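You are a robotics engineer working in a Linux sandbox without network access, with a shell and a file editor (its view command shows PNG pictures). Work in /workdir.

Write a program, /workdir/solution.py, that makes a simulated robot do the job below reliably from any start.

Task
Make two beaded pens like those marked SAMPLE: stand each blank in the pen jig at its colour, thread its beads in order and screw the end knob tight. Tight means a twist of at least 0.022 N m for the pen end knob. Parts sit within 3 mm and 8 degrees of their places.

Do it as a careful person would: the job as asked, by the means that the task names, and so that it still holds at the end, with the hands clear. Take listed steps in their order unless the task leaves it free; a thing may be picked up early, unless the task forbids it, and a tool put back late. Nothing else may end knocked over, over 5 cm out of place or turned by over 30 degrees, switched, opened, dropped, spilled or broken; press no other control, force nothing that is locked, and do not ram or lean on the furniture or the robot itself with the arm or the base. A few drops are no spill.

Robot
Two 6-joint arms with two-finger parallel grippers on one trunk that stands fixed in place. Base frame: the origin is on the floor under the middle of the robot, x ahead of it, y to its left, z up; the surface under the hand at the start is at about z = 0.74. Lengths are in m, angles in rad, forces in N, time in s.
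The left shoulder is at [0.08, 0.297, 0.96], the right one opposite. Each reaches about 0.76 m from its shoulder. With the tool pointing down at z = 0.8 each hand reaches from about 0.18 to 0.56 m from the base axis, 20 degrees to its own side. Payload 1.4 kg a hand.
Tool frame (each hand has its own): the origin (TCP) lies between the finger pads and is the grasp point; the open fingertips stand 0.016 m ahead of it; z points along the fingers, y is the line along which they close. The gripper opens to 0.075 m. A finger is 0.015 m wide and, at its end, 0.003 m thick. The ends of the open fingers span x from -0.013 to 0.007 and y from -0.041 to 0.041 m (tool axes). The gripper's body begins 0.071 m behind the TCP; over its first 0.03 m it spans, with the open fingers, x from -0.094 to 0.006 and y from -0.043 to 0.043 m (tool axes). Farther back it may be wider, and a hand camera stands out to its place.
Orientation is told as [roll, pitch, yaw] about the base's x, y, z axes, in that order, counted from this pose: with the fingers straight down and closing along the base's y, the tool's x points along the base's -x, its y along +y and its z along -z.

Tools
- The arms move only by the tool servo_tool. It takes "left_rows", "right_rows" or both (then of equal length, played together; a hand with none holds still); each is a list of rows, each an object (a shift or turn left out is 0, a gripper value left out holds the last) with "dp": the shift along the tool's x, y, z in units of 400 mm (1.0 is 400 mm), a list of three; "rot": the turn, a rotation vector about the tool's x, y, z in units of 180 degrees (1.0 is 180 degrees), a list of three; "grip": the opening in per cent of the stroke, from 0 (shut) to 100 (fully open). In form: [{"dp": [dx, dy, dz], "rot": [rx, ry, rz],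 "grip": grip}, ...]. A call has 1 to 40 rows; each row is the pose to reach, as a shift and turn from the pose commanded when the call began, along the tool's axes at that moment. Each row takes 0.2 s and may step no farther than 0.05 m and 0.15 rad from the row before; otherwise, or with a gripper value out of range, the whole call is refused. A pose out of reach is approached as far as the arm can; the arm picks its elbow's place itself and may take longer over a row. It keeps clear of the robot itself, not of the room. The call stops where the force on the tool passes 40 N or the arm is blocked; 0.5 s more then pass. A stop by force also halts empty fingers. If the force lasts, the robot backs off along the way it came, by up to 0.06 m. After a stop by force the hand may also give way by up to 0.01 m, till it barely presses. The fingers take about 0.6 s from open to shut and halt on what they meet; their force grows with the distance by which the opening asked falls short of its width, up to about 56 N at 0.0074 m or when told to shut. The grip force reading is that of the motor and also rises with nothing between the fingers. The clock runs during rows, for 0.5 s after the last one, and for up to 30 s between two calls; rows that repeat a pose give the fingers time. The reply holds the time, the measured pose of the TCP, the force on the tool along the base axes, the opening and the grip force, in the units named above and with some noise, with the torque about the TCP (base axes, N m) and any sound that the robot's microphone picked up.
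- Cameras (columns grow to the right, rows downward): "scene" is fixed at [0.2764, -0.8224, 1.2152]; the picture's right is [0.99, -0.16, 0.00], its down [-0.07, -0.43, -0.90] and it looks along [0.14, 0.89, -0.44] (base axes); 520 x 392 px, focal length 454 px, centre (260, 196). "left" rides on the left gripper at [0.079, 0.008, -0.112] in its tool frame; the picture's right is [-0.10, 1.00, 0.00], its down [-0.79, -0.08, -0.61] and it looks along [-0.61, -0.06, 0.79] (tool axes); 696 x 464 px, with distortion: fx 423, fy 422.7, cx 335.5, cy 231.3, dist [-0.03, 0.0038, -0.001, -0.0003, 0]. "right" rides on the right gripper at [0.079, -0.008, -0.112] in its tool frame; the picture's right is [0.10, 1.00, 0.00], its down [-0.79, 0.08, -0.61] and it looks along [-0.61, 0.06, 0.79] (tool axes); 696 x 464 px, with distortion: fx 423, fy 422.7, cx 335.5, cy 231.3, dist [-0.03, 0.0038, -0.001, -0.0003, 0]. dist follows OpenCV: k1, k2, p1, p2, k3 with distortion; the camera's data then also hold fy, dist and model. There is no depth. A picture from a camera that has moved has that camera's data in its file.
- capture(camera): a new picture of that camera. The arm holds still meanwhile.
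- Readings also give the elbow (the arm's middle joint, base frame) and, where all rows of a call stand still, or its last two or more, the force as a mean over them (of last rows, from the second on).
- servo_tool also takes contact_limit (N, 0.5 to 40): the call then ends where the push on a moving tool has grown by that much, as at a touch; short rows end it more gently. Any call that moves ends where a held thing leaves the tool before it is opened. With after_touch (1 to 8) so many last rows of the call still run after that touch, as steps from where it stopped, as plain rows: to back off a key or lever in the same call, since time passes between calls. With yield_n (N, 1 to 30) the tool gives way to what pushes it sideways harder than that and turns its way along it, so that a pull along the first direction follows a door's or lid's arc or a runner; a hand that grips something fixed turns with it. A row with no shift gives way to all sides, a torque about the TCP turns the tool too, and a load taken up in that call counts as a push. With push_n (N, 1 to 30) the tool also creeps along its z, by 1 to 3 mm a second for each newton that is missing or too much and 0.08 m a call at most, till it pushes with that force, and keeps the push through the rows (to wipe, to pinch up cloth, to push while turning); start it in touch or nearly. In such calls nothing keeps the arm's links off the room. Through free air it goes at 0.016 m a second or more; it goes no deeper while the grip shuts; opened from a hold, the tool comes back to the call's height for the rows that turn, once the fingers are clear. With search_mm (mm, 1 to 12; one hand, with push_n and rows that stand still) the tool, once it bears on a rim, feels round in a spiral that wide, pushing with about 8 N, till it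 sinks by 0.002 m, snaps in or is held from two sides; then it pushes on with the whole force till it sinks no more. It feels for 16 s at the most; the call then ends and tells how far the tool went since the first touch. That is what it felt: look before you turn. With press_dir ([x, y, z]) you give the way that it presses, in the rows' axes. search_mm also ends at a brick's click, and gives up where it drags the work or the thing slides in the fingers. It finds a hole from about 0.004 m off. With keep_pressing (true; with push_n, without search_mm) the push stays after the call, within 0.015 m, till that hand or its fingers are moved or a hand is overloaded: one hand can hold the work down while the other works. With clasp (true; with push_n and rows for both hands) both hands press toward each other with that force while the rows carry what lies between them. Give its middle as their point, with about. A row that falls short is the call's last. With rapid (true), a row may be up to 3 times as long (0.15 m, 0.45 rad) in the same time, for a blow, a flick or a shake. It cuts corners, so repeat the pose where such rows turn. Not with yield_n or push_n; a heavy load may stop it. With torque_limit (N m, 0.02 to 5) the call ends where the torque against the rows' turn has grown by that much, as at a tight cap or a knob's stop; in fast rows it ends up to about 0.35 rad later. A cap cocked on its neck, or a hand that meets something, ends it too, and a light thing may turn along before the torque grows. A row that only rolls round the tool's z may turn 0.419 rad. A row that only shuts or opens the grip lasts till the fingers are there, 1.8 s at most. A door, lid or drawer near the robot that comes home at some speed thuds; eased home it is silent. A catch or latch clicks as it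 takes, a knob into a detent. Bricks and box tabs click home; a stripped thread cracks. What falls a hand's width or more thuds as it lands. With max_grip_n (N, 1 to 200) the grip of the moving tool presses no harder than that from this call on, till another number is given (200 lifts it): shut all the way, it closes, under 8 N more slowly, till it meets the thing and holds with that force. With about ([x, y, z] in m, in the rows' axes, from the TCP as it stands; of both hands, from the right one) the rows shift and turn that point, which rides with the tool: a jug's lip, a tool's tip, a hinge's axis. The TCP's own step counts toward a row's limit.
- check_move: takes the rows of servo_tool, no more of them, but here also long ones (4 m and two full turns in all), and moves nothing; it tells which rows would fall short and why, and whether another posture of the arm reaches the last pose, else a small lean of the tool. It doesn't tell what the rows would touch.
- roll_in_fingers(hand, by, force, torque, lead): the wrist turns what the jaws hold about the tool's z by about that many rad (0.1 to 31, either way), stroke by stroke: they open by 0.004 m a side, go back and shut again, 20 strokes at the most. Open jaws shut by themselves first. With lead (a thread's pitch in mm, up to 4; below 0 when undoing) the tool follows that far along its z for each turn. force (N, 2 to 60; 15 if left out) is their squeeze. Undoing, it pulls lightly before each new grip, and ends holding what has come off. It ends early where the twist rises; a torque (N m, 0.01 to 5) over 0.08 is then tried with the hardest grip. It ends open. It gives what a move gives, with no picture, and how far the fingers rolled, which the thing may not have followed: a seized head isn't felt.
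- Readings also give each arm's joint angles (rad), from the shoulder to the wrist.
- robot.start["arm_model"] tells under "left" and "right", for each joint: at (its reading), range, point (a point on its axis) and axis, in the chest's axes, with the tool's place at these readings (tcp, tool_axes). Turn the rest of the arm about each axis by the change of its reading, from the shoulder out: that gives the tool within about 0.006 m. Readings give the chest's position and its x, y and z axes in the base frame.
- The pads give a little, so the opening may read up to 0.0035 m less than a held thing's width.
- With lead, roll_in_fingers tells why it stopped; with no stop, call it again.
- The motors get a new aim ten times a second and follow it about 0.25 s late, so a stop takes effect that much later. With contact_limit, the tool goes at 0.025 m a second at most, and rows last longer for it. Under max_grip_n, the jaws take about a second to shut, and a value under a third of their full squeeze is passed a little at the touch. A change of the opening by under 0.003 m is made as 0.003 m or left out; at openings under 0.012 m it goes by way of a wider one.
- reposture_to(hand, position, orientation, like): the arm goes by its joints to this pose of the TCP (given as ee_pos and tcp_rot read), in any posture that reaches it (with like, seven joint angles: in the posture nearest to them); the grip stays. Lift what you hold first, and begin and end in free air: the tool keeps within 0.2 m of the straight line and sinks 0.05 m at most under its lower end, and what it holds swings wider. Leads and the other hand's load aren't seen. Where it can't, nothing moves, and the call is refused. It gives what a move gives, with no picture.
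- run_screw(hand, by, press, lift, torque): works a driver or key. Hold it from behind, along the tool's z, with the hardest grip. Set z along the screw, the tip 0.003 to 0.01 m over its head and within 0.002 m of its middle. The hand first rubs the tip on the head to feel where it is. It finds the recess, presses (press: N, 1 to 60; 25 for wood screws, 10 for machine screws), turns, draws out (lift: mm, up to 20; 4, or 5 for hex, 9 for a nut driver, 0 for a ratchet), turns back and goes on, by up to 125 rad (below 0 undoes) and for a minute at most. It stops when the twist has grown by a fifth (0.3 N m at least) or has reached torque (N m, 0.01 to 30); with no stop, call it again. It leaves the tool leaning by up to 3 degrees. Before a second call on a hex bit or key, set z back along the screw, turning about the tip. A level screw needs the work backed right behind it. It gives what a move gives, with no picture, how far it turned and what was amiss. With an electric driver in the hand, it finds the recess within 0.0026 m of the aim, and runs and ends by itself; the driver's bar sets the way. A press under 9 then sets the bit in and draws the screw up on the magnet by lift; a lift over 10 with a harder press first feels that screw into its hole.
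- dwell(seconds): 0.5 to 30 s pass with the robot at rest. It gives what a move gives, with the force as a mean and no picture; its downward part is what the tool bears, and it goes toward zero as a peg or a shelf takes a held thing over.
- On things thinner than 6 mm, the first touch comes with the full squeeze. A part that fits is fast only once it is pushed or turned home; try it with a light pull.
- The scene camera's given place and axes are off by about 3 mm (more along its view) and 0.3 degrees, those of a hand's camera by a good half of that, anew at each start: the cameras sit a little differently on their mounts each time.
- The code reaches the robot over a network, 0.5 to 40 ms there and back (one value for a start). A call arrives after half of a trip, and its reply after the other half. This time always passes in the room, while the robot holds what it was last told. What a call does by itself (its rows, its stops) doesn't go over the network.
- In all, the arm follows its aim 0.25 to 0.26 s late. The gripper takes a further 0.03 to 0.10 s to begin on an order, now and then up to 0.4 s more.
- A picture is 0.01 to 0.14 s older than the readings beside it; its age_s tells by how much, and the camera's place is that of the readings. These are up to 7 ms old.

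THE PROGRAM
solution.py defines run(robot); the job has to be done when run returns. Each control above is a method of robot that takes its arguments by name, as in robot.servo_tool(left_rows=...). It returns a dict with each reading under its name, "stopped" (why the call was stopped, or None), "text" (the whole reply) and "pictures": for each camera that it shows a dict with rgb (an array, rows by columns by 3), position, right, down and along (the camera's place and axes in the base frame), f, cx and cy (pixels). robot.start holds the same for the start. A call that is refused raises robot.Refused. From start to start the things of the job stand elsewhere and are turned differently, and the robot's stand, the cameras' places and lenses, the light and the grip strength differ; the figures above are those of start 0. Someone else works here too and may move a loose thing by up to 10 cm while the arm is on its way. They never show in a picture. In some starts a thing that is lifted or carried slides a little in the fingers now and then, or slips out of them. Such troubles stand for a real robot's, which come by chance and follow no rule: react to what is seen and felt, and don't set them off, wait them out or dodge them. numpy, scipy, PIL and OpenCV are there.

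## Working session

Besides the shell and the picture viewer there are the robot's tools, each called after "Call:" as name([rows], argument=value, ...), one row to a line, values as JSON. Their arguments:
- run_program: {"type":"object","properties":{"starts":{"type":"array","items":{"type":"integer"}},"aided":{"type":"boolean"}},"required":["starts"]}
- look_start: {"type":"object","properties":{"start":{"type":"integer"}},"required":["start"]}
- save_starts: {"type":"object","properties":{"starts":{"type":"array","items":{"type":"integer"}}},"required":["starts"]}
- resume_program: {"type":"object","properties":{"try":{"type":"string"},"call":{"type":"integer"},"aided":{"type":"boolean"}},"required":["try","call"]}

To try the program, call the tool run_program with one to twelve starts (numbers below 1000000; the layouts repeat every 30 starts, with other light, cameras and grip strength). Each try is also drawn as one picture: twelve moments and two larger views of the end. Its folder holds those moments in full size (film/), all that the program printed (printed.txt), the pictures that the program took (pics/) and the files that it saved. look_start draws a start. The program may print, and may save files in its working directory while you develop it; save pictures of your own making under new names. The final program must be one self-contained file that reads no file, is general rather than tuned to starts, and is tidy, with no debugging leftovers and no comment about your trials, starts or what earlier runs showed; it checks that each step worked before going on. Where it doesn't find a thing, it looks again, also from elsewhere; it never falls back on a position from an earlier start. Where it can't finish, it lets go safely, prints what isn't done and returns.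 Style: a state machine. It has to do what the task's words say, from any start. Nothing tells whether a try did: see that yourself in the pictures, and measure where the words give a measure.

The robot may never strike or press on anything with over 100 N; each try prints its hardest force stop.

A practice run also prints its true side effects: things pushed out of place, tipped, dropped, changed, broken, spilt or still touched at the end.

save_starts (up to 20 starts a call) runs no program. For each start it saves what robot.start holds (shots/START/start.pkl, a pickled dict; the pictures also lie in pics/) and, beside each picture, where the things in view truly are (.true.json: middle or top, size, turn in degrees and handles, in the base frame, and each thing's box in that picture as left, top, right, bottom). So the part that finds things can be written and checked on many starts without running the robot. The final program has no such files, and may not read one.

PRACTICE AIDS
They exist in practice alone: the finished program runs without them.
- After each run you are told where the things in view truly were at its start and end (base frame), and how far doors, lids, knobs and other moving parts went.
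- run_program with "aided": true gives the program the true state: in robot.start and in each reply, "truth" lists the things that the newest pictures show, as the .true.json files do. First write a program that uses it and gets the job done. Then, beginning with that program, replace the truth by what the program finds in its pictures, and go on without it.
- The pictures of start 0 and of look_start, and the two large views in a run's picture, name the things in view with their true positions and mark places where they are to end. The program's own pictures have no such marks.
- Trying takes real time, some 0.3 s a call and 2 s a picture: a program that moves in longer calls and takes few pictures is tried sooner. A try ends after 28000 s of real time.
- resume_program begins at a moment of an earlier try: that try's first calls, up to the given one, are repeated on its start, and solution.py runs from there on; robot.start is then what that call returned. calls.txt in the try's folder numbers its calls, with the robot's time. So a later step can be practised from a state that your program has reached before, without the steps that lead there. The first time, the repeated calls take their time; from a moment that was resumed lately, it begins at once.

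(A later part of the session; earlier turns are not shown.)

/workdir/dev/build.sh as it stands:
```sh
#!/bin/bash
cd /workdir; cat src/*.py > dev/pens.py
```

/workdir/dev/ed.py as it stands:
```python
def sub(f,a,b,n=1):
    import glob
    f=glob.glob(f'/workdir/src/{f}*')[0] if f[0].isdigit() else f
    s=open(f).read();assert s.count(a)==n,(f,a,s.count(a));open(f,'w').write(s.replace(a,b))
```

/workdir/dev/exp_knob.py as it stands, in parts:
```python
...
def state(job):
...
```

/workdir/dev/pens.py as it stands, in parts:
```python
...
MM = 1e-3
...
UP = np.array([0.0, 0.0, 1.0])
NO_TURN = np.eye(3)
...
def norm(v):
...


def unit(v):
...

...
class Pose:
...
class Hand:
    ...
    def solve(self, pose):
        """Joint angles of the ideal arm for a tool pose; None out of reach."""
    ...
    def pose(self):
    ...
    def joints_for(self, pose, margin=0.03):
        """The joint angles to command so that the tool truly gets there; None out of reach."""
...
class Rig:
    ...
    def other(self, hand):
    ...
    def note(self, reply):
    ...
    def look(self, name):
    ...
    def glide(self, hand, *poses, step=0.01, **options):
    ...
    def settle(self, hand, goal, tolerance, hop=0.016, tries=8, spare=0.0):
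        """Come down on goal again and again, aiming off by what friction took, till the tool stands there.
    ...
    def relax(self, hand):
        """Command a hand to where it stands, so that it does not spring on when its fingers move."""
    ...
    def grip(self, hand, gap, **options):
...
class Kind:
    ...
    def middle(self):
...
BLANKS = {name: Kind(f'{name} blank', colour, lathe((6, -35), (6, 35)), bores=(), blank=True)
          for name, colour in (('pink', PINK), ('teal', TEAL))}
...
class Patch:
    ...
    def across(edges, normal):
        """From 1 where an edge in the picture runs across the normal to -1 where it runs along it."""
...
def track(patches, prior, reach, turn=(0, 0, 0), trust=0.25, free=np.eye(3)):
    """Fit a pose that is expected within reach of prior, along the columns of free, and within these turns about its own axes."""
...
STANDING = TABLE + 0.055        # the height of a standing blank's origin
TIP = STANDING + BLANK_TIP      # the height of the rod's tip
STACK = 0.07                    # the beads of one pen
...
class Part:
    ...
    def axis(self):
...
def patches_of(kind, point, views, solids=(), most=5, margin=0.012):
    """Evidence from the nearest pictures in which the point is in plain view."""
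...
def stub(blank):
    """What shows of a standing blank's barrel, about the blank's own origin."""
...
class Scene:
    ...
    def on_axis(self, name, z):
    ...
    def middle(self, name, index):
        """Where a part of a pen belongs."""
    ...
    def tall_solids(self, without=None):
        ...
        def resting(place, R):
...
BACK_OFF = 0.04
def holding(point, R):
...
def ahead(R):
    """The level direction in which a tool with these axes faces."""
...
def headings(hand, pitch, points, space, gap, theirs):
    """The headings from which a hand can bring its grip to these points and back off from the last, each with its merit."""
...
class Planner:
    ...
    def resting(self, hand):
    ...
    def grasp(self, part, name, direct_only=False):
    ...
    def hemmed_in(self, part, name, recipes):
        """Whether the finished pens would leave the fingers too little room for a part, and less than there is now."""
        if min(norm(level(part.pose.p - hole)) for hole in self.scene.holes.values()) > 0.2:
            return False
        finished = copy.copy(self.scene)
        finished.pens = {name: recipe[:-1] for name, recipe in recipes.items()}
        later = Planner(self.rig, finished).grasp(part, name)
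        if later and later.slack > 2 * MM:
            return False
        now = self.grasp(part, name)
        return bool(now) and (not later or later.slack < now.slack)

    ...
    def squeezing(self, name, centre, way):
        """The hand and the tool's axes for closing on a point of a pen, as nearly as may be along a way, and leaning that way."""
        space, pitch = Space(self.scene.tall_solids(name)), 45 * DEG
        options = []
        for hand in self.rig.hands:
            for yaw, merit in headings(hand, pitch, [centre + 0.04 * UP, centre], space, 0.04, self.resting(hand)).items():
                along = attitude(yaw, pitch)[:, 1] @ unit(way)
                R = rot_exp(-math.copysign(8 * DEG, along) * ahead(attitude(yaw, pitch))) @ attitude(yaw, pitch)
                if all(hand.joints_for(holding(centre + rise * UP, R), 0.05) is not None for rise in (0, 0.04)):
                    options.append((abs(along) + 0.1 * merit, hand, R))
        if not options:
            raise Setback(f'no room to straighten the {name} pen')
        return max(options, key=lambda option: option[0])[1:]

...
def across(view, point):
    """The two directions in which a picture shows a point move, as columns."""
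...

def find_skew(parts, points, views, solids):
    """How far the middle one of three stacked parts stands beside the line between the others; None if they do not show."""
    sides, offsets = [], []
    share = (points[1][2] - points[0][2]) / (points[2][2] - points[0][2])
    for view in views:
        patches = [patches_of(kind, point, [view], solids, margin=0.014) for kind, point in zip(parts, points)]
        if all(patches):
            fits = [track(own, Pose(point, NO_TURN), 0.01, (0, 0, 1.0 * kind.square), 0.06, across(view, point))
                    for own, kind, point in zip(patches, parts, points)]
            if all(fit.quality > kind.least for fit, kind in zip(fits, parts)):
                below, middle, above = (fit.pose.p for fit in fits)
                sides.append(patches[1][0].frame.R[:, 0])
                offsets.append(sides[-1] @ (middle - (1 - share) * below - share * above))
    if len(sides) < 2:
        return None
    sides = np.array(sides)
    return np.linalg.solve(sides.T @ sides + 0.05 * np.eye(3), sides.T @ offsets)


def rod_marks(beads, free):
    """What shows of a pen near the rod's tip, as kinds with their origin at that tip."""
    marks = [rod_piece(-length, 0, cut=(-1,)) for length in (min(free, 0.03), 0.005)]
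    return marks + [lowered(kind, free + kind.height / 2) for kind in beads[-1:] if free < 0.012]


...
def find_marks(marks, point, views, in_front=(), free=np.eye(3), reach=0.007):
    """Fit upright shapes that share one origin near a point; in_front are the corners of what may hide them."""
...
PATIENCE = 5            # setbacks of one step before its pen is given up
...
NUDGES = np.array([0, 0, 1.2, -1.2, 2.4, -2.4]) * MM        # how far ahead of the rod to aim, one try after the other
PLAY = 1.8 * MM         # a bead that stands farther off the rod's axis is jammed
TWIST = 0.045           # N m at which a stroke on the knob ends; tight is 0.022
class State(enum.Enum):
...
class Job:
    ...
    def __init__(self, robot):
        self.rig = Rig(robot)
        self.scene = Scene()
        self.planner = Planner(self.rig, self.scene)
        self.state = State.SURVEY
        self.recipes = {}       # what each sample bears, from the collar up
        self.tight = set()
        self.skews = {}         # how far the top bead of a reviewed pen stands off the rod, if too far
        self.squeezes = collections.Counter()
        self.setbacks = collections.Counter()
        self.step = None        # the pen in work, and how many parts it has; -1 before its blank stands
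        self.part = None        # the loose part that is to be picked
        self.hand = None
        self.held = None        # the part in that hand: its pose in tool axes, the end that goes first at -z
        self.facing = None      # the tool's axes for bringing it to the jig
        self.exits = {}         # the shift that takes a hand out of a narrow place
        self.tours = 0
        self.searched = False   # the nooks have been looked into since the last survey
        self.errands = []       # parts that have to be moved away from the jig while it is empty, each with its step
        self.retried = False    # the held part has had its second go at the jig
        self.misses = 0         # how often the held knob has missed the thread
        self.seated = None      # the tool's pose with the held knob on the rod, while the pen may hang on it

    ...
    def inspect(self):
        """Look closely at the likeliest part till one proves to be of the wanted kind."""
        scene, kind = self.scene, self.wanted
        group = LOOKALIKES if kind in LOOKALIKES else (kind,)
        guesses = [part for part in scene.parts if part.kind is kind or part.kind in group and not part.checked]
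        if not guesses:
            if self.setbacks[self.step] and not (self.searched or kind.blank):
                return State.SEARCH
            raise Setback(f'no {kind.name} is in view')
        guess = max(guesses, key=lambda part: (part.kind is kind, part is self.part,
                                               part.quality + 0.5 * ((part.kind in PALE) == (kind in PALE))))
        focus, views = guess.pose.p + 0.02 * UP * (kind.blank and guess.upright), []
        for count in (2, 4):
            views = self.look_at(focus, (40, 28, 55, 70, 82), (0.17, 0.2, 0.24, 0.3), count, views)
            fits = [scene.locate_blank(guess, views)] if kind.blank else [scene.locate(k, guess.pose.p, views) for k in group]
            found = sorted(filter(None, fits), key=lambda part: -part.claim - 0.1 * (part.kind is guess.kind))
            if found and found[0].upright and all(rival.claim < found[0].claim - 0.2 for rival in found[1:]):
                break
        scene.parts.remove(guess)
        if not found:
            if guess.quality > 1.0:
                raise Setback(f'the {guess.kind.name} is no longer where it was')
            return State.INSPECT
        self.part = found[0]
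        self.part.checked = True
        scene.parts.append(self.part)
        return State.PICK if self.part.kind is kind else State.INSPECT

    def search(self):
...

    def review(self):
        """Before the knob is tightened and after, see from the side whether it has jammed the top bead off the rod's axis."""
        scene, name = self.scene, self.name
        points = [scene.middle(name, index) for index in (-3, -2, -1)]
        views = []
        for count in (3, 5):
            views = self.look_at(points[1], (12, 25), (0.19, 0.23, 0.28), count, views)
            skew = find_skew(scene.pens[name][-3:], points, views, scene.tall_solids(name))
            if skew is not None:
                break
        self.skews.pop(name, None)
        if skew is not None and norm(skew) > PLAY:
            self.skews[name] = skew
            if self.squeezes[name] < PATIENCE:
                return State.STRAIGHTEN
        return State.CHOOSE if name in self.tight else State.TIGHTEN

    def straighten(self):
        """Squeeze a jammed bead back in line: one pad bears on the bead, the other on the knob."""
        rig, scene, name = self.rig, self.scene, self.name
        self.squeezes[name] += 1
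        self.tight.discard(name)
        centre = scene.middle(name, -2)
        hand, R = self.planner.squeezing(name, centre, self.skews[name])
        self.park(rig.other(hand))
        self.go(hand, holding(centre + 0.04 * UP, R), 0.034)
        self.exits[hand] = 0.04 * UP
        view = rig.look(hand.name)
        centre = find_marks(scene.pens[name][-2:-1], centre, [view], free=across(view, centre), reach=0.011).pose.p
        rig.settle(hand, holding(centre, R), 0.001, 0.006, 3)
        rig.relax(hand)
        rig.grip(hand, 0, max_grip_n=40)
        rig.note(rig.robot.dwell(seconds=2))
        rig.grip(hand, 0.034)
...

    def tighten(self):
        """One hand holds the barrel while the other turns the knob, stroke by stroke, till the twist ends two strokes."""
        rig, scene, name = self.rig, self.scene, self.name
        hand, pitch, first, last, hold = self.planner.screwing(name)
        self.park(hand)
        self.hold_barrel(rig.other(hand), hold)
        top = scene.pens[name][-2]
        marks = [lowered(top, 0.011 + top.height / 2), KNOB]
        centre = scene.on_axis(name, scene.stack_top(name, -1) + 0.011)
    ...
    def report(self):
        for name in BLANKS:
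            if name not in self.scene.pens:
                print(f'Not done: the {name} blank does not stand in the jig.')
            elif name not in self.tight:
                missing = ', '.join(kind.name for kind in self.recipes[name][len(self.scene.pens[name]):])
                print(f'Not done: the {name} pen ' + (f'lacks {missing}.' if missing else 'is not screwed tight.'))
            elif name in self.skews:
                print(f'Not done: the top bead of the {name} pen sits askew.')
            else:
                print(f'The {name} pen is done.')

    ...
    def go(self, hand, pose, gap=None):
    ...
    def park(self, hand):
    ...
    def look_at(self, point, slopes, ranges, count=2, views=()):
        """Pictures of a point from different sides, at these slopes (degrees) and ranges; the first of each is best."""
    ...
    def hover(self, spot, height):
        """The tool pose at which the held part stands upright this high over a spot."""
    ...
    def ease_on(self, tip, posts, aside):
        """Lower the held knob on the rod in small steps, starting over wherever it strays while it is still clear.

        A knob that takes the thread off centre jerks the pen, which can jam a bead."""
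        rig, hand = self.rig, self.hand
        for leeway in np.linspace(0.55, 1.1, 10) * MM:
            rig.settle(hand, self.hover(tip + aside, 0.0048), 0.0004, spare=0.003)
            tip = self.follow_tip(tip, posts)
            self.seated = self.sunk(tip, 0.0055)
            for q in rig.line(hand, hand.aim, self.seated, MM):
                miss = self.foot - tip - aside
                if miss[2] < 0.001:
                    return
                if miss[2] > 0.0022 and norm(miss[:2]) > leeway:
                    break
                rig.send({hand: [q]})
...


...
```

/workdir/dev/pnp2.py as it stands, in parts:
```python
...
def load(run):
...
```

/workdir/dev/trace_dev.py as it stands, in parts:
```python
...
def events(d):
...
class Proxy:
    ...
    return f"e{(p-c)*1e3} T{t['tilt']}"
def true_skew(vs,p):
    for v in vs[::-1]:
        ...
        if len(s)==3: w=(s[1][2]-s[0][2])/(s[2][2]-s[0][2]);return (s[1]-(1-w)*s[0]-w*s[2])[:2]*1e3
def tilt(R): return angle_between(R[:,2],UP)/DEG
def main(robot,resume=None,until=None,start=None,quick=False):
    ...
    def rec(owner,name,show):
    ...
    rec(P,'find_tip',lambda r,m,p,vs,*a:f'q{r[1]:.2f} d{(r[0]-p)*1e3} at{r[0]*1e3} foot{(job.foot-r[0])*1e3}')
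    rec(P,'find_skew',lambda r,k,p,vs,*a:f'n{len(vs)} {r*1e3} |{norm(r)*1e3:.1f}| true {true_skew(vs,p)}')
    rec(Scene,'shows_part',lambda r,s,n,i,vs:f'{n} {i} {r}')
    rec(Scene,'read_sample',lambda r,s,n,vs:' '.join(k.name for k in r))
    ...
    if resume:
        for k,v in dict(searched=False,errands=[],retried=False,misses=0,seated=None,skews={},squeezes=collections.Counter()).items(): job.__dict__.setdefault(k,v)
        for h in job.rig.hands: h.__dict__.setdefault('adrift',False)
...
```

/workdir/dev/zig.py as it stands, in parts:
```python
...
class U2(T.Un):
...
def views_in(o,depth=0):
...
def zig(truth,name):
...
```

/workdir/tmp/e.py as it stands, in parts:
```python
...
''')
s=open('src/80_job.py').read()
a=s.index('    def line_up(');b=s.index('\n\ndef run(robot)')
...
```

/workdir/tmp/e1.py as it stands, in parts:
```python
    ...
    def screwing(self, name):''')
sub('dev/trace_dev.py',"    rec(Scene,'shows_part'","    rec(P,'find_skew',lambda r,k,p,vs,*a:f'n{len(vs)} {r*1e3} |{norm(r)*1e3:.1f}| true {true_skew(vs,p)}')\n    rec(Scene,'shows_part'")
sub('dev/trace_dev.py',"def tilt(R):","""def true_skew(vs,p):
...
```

```bash
cd /workdir; cat > tmp/e3.py <<'EOF'
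import sys;sys.path.insert(0,'dev')
from ed import sub
def cut(f,a,b,new):
    s=open(f).read();i=s.index(a);j=s.index(b,i);open(f,'w').write(s[:i]+new+s[j:])
cut('src/75_look.py',"def find_skew(","def rod_marks(",'''def off_line(heights, offsets):
    """How far each of these offsets lies from the nearly upright line that suits most of them."""
    leans, shifts = (grid.reshape(-1, 1) for grid in np.meshgrid(np.linspace(-0.06, 0.06, 25), np.linspace(-8, 8, 161) * MM))
    misses = offsets - shifts - leans * (heights - heights.mean())
    return misses[(np.log1p((misses / MM) ** 2) + 50 * leans ** 2).sum(1).argmin()]


def find_skews(scene, name, views):
    """How far the round beads of a pen stand off its axis, by their places in the stack; only of those that show twice."""
    parts = {-1: (stub(BLANKS[name]), scene.on_axis(name, STANDING))}
    parts.update((index, (kind, scene.middle(name, index))) for index, kind in enumerate(scene.pens[name]))
    sightings = collections.defaultdict(list)
    for view in views:
        side, shown = unit(np.cross(scene.holes[name] - view.camera.p, UP)), {}
        for index, (kind, point) in parts.items():
            patches = patches_of(kind, point, [view], scene.tall_solids(name), margin=0.014)
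            fit = patches and track(patches, Pose(point, NO_TURN), 0.01, (0, 0, 1.0 * kind.square), 0.06, across(view, point))
            if fit and fit.quality > 0.55:
                shown[index] = (point + kind.middle)[2], side @ (fit.pose.p - point)
        if len(shown) >= 4:
            for index, miss in zip(shown, off_line(*np.transpose(list(shown.values())))):
                sightings[index].append(np.r_[side, miss])
    skews = {}
    for index, kind in enumerate(scene.pens[name][:-1]):
        if len(sightings[index]) >= 2 and not kind.square:
            sides, misses = np.split(np.array(sightings[index]), [3], axis=1)
            skews[index] = np.linalg.solve(sides.T @ sides + 0.1 * np.eye(3), sides.T @ misses[:, 0])
    return skews


''')
cut('src/80_job.py',"    def review(self):","    def tighten(self):",'''    def review(self):
        """Before the knob is tightened and after, see from the side that no bead is jammed off the rod's axis."""
        scene, name = self.scene, self.name
        views = self.look_at(scene.on_axis(name, TIP - STACK / 2), (12, 25), (0.19, 0.23, 0.28), 4)
        self.jams[name] = {index: skew for index, skew in find_skews(scene, name, views).items() if norm(skew) > PLAY}
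        if self.jams[name] and self.squeezes[name] < PATIENCE:
            return State.STRAIGHTEN
        return State.CHOOSE if name in self.tight else State.TIGHTEN

    def straighten(self):
        """Squeeze a jammed bead back in line: one pad bears on the bead, the other on the part above it."""
        rig, scene, name = self.rig, self.scene, self.name
        index, skew = max(self.jams[name].items(), key=lambda jam: norm(jam[1]))
        bead, centre = scene.pens[name][index], scene.middle(name, index)
        print(f'The {bead.name} of the {name} pen stands {norm(skew) / MM:.1f} mm off the rod.')
        self.squeezes[name] += 1
        self.tight.discard(name)
        hand, R = self.planner.squeezing(name, centre, skew)
        self.park(rig.other(hand))
        self.exits[hand] = entry = 0.02 * UP - BACK_OFF * ahead(R)
        ...
''' if 0 else '''    def review(self):
        """Before the knob is tightened and after, see from the side that no bead is jammed off the rod's axis."""
        scene, name = self.scene, self.name
        views = self.look_at(scene.on_axis(name, TIP - STACK / 2), (12, 25), (0.19, 0.23, 0.28), 4)
        self.jams[name] = {index: skew for index, skew in find_skews(scene, name, views).items() if norm(skew) > PLAY}
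        if self.jams[name] and self.squeezes[name] < PATIENCE:
            return State.STRAIGHTEN
        return State.CHOOSE if name in self.tight else State.TIGHTEN

    def straighten(self):
        """Squeeze a jammed bead back in line: one pad bears on the bead, the other on the part above it."""
        rig, scene, name = self.rig, self.scene, self.name
        index, skew = max(self.jams[name].items(), key=lambda jam: norm(jam[1]))
        bead, centre = scene.pens[name][index], scene.middle(name, index)
        print(f'The {bead.name} of the {name} pen stands {norm(skew) / MM:.1f} mm off the rod.')
        self.squeezes[name] += 1
        self.tight.discard(name)
        hand, R = self.planner.squeezing(name, centre, skew)
        entry = 0.02 * UP - BACK_OFF * ahead(R)
        self.park(rig.other(hand))
        self.go(hand, holding(centre + entry, R), 0.04)
        self.exits[hand] = entry
        view = rig.look(hand.name)
        centre = find_marks([bead], centre, [view], free=across(view, centre), reach=0.011).pose.p
        rig.glide(hand, holding(centre + 0.008 * UP, R), step=0.006)
        rig.settle(hand, holding(centre, R), 0.001, 0.006, 3)
        rig.relax(hand)
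        rig.grip(hand, 0, max_grip_n=40)
        rig.note(rig.robot.dwell(seconds=2))
        rig.grip(hand, 0.04)
        return State.REVIEW

''')
sub('80',"        self.skews = {}         # how far the top bead of a reviewed pen stands off the rod, if too far\n","        self.jams = {}          # for each reviewed pen, how far its jammed beads stand off the rod\n")
sub('80',"""            elif name in self.skews:
                print(f'Not done: the top bead of the {name} pen sits askew.')""","""            elif self.jams.get(name):
                print(f'Not done: a bead of the {name} pen sits askew.')""")
sub('80',"PLAY = 1.8 * MM ","PLAY = 1.5 * MM ")
sub('70',"headings(hand, pitch, [centre + 0.04 * UP, centre], space, 0.04, self.resting(hand))","headings(hand, pitch, [centre + 0.02 * UP, centre], space, 0.04, self.resting(hand))")
sub('70',"""                if all(hand.joints_for(holding(centre + rise * UP, R), 0.05) is not None for rise in (0, 0.04)):""","""                if all(hand.joints_for(holding(centre + shift, R), 0.05) is not None for shift in (0, 0.02 * UP - BACK_OFF * ahead(R))):""")
# safer hover
sub('80',"self.hover(tip + aside, 0.0048), 0.0004","self.hover(tip + aside, 0.008), 0.0004")
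sub('80',"if miss[2] > 0.0022 and norm(miss[:2]) > leeway:","if 0.0022 < miss[2] < 0.005 and norm(miss[:2]) > leeway:")
# errands after a close look
sub('70','''        """Whether the finished pens would leave the fingers too little room for a part, and less than there is now."""''','''        """Whether the finished pens would leave the fingers too little room for a part, and less than there is now.

        Only a close look can tell the latter."""''')
sub('70',"""        now = self.grasp(part, name)
        return bool(now) and""","""        if not part.checked:
            return True
        now = self.grasp(part, name)
        return bool(now) and""")
sub('80',"        return State.PICK if self.part.kind is kind else State.INSPECT\n","""        if self.part.kind is not kind:
            return State.INSPECT
        errand = not (kind.blank or self.name in scene.pens)
        return State.CHOOSE if errand and not self.planner.hemmed_in(self.part, self.name, self.recipes) else State.PICK
""")
cut('dev/trace_dev.py',"    rec(P,'find_skew'","    rec(Scene,'shows_part'","    rec(P,'find_skews',lambda r,s,n,vs:f'n{len(vs)} '+' '.join(f'{i}:{norm(d)*1e3:.1f}' for i,d in r.items())+f' worst {max(r.values(),key=norm)[:2]*1e3} true {true_skew(s,n,vs)}')\n")
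cut('dev/trace_dev.py',"def true_skew(","def tilt(R)",'''def true_skew(sc,name,views):
    h=sc.holes[name];T={}
    for v in views:
        for t in v.truth:
            c=np.array(t['centre'])
            if norm(c[:2]-h[:2])<.016 and .82<c[2]<.925: T[t['name'],round(c[2]/.02+.1) if 'gold' in t['name'] else 0]=c
    P=np.array(sorted(T.values(),key=lambda c:c[2]))
    if len(P)==7:
        d=(P[:,:2]-P[0,:2]-(P[:,2:]-P[0,2])/(P[6,2]-P[0,2])*(P[6,:2]-P[0,:2]))[1:6];k=norm(d).argmax();return f'{k}:{d[k]*1e3}'
''')
sub('dev/trace_dev.py',"skews={},","jams={},")
EOF
python tmp/e3.py; sh dev/build.sh; python dev/lint.py dev/pens.py; cat > dev/k8.sh <<'EOF'
cd /workdir; cat > solution.py <<EOT
import sys;sys.path.insert(0,'/workdir/dev')
import trace_dev
def st(j): j.state=trace_dev.State.REVIEW
def run(robot):
    trace_dev.main(robot,resume='/workdir/runs/$1',start=st,until=lambda j:j.state.value in('tighten','choose'))
    print(*[l.strip()[:95] for l in open('log.txt') if 'find_skew' in l or ' grip ' in l],sep='\n')
    print(*[l.strip()[:70] for l in open('moves.txt') if 'max_grip' in l],sep='\n')
EOT
python -c "import solution"
EOF
sh dev/k8.sh 083_start152/ck/908_review.pkl
```

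```text
unused def __matmul__
long lines 0 139
[(1246, 'def footprint(solids, grow):'), (1377, '_, saturation, brightness = np.median(top[footprint([face], 0)], 0)'), (1445, 'known = footprint(self.tall_solids() + self.boards + [s for part in self.parts for s in part.solids], 0.008)'), (1455, 'wood = WOOD.likeness(mosaic(views, HOLDER_TOP)) * ~footprint(self.fixtures, 0.008)'), (2090, "print(f'{self.state.value}: {trouble}')"), (2337, "print(f'The {bead.name} of the {name} pen stands {norm(skew) / MM:.1f} mm off the rod.')"), (2448, "print(f'Not done: the {name} blank does not stand in the jig.')"), (2451, "print(f'Not done: the {name} pen ' + (f'lacks {missing}.' if missing else 'is not screwed tight.'))"), (2453, "print(f'Not done: a bead of the {name} pen sits askew.')"), (2455, "print(f'The {name} pen is done.')")]
```

Call:
resume_program(try="083_start152", call=908, aided=true)

```text
start 152: the program ran to its end; ended at 1268 s after 15 calls; force stops 0; side effects: none; picture: runs/085_start152/film.png
truly, at the start (base frame, m): pink pen blank middle [0.625, 0.035, 0.827], turned -98.0 degrees; cream ball bead middle [0.554, -0.321, 0.748], turned 37.0 degrees; gold spacer bead middle [0.435, -0.388, 0.752], turned 98.0 degrees; red book bead middle [0.491, 0.168, 0.759], turned -96.0 degrees; gold spacer bead middle [0.539, -0.193, 0.744], turned -177.0 degrees; pink ball bead middle [0.415, -0.002, 0.748], turned -96.0 degrees; teal pen blank middle [0.633, 0.094, 0.827], turned -98.0 degrees; purple cube bead middle [0.515, 0.106, 0.752], turned 38.0 degrees; yellow daisy bead middle [0.495, -0.497, 0.745], turned 49.0 degrees; white barrel bead middle [0.365, -0.292, 0.758], turned 70.0 degrees; gold spacer bead middle [0.368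, -0.339, 0.752], turned -131.0 degrees; green ball bead middle [0.48, 0.076, 0.756], turned -96.0 degrees; pen end knob middle [0.496, 0.213, 0.756], turned -96.0 degrees; pen end knob middle [0.438, 0.127, 0.756], turned -96.0 degrees; letter r block middle [0.453, 0.405, 0.752], turned -85.0 degrees; letter l block middle [0.453, 0.345, 0.752], turned -94.0 degrees
truly, at the end (base frame, m): pink pen blank middle [0.497, -0.054, 0.828], turned -161.0 degrees; cream ball bead middle [0.497, -0.054, 0.842], turned 24.0 degrees; gold spacer bead middle [0.496, -0.054, 0.884], turned 80.0 degrees; red book bead middle [0.496, -0.054, 0.869], turned 177.0 degrees; gold spacer bead middle [0.497, -0.054, 0.854], turned 146.0 degrees; pink ball bead middle [0.496, -0.053, 0.896], turned -176.0 degrees; teal pen blank middle [0.497, -0.124, 0.828], turned -101.0 degrees; purple cube bead middle [0.497, -0.124, 0.841], turned 11.0 degrees; yellow daisy bead middle [0.497, -0.124, 0.854], turned 90.0 degrees; white barrel bead middle [0.497, -0.124, 0.869], turned 90.0 degrees; gold spacer bead middle [0.496, -0.124, 0.884], turned -140.0 degrees; green ball bead middle [0.496, -0.124, 0.896], turned -121.0 degrees; pen end knob middle [0.496, -0.054, 0.913], turned -113.0 degrees; pen end knob middle [0.438, 0.127, 0.756], turned -96.0 degrees; bead board middle [0.464, 0.147, 0.746], turned -96.0 degrees; pen blank holder middle [0.626, 0.062, 0.76], turned -98.0 degrees

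SUM calls 923 t 1268 real 16 pens {'pink': 6, 'teal': 5} tight {'pink'} setbacks []
923 find_skews n4 0:0.3 1:0.3 3:1.0 4:0.7 worst [-1. -0.] true 4:[-0.2  1. ]
```

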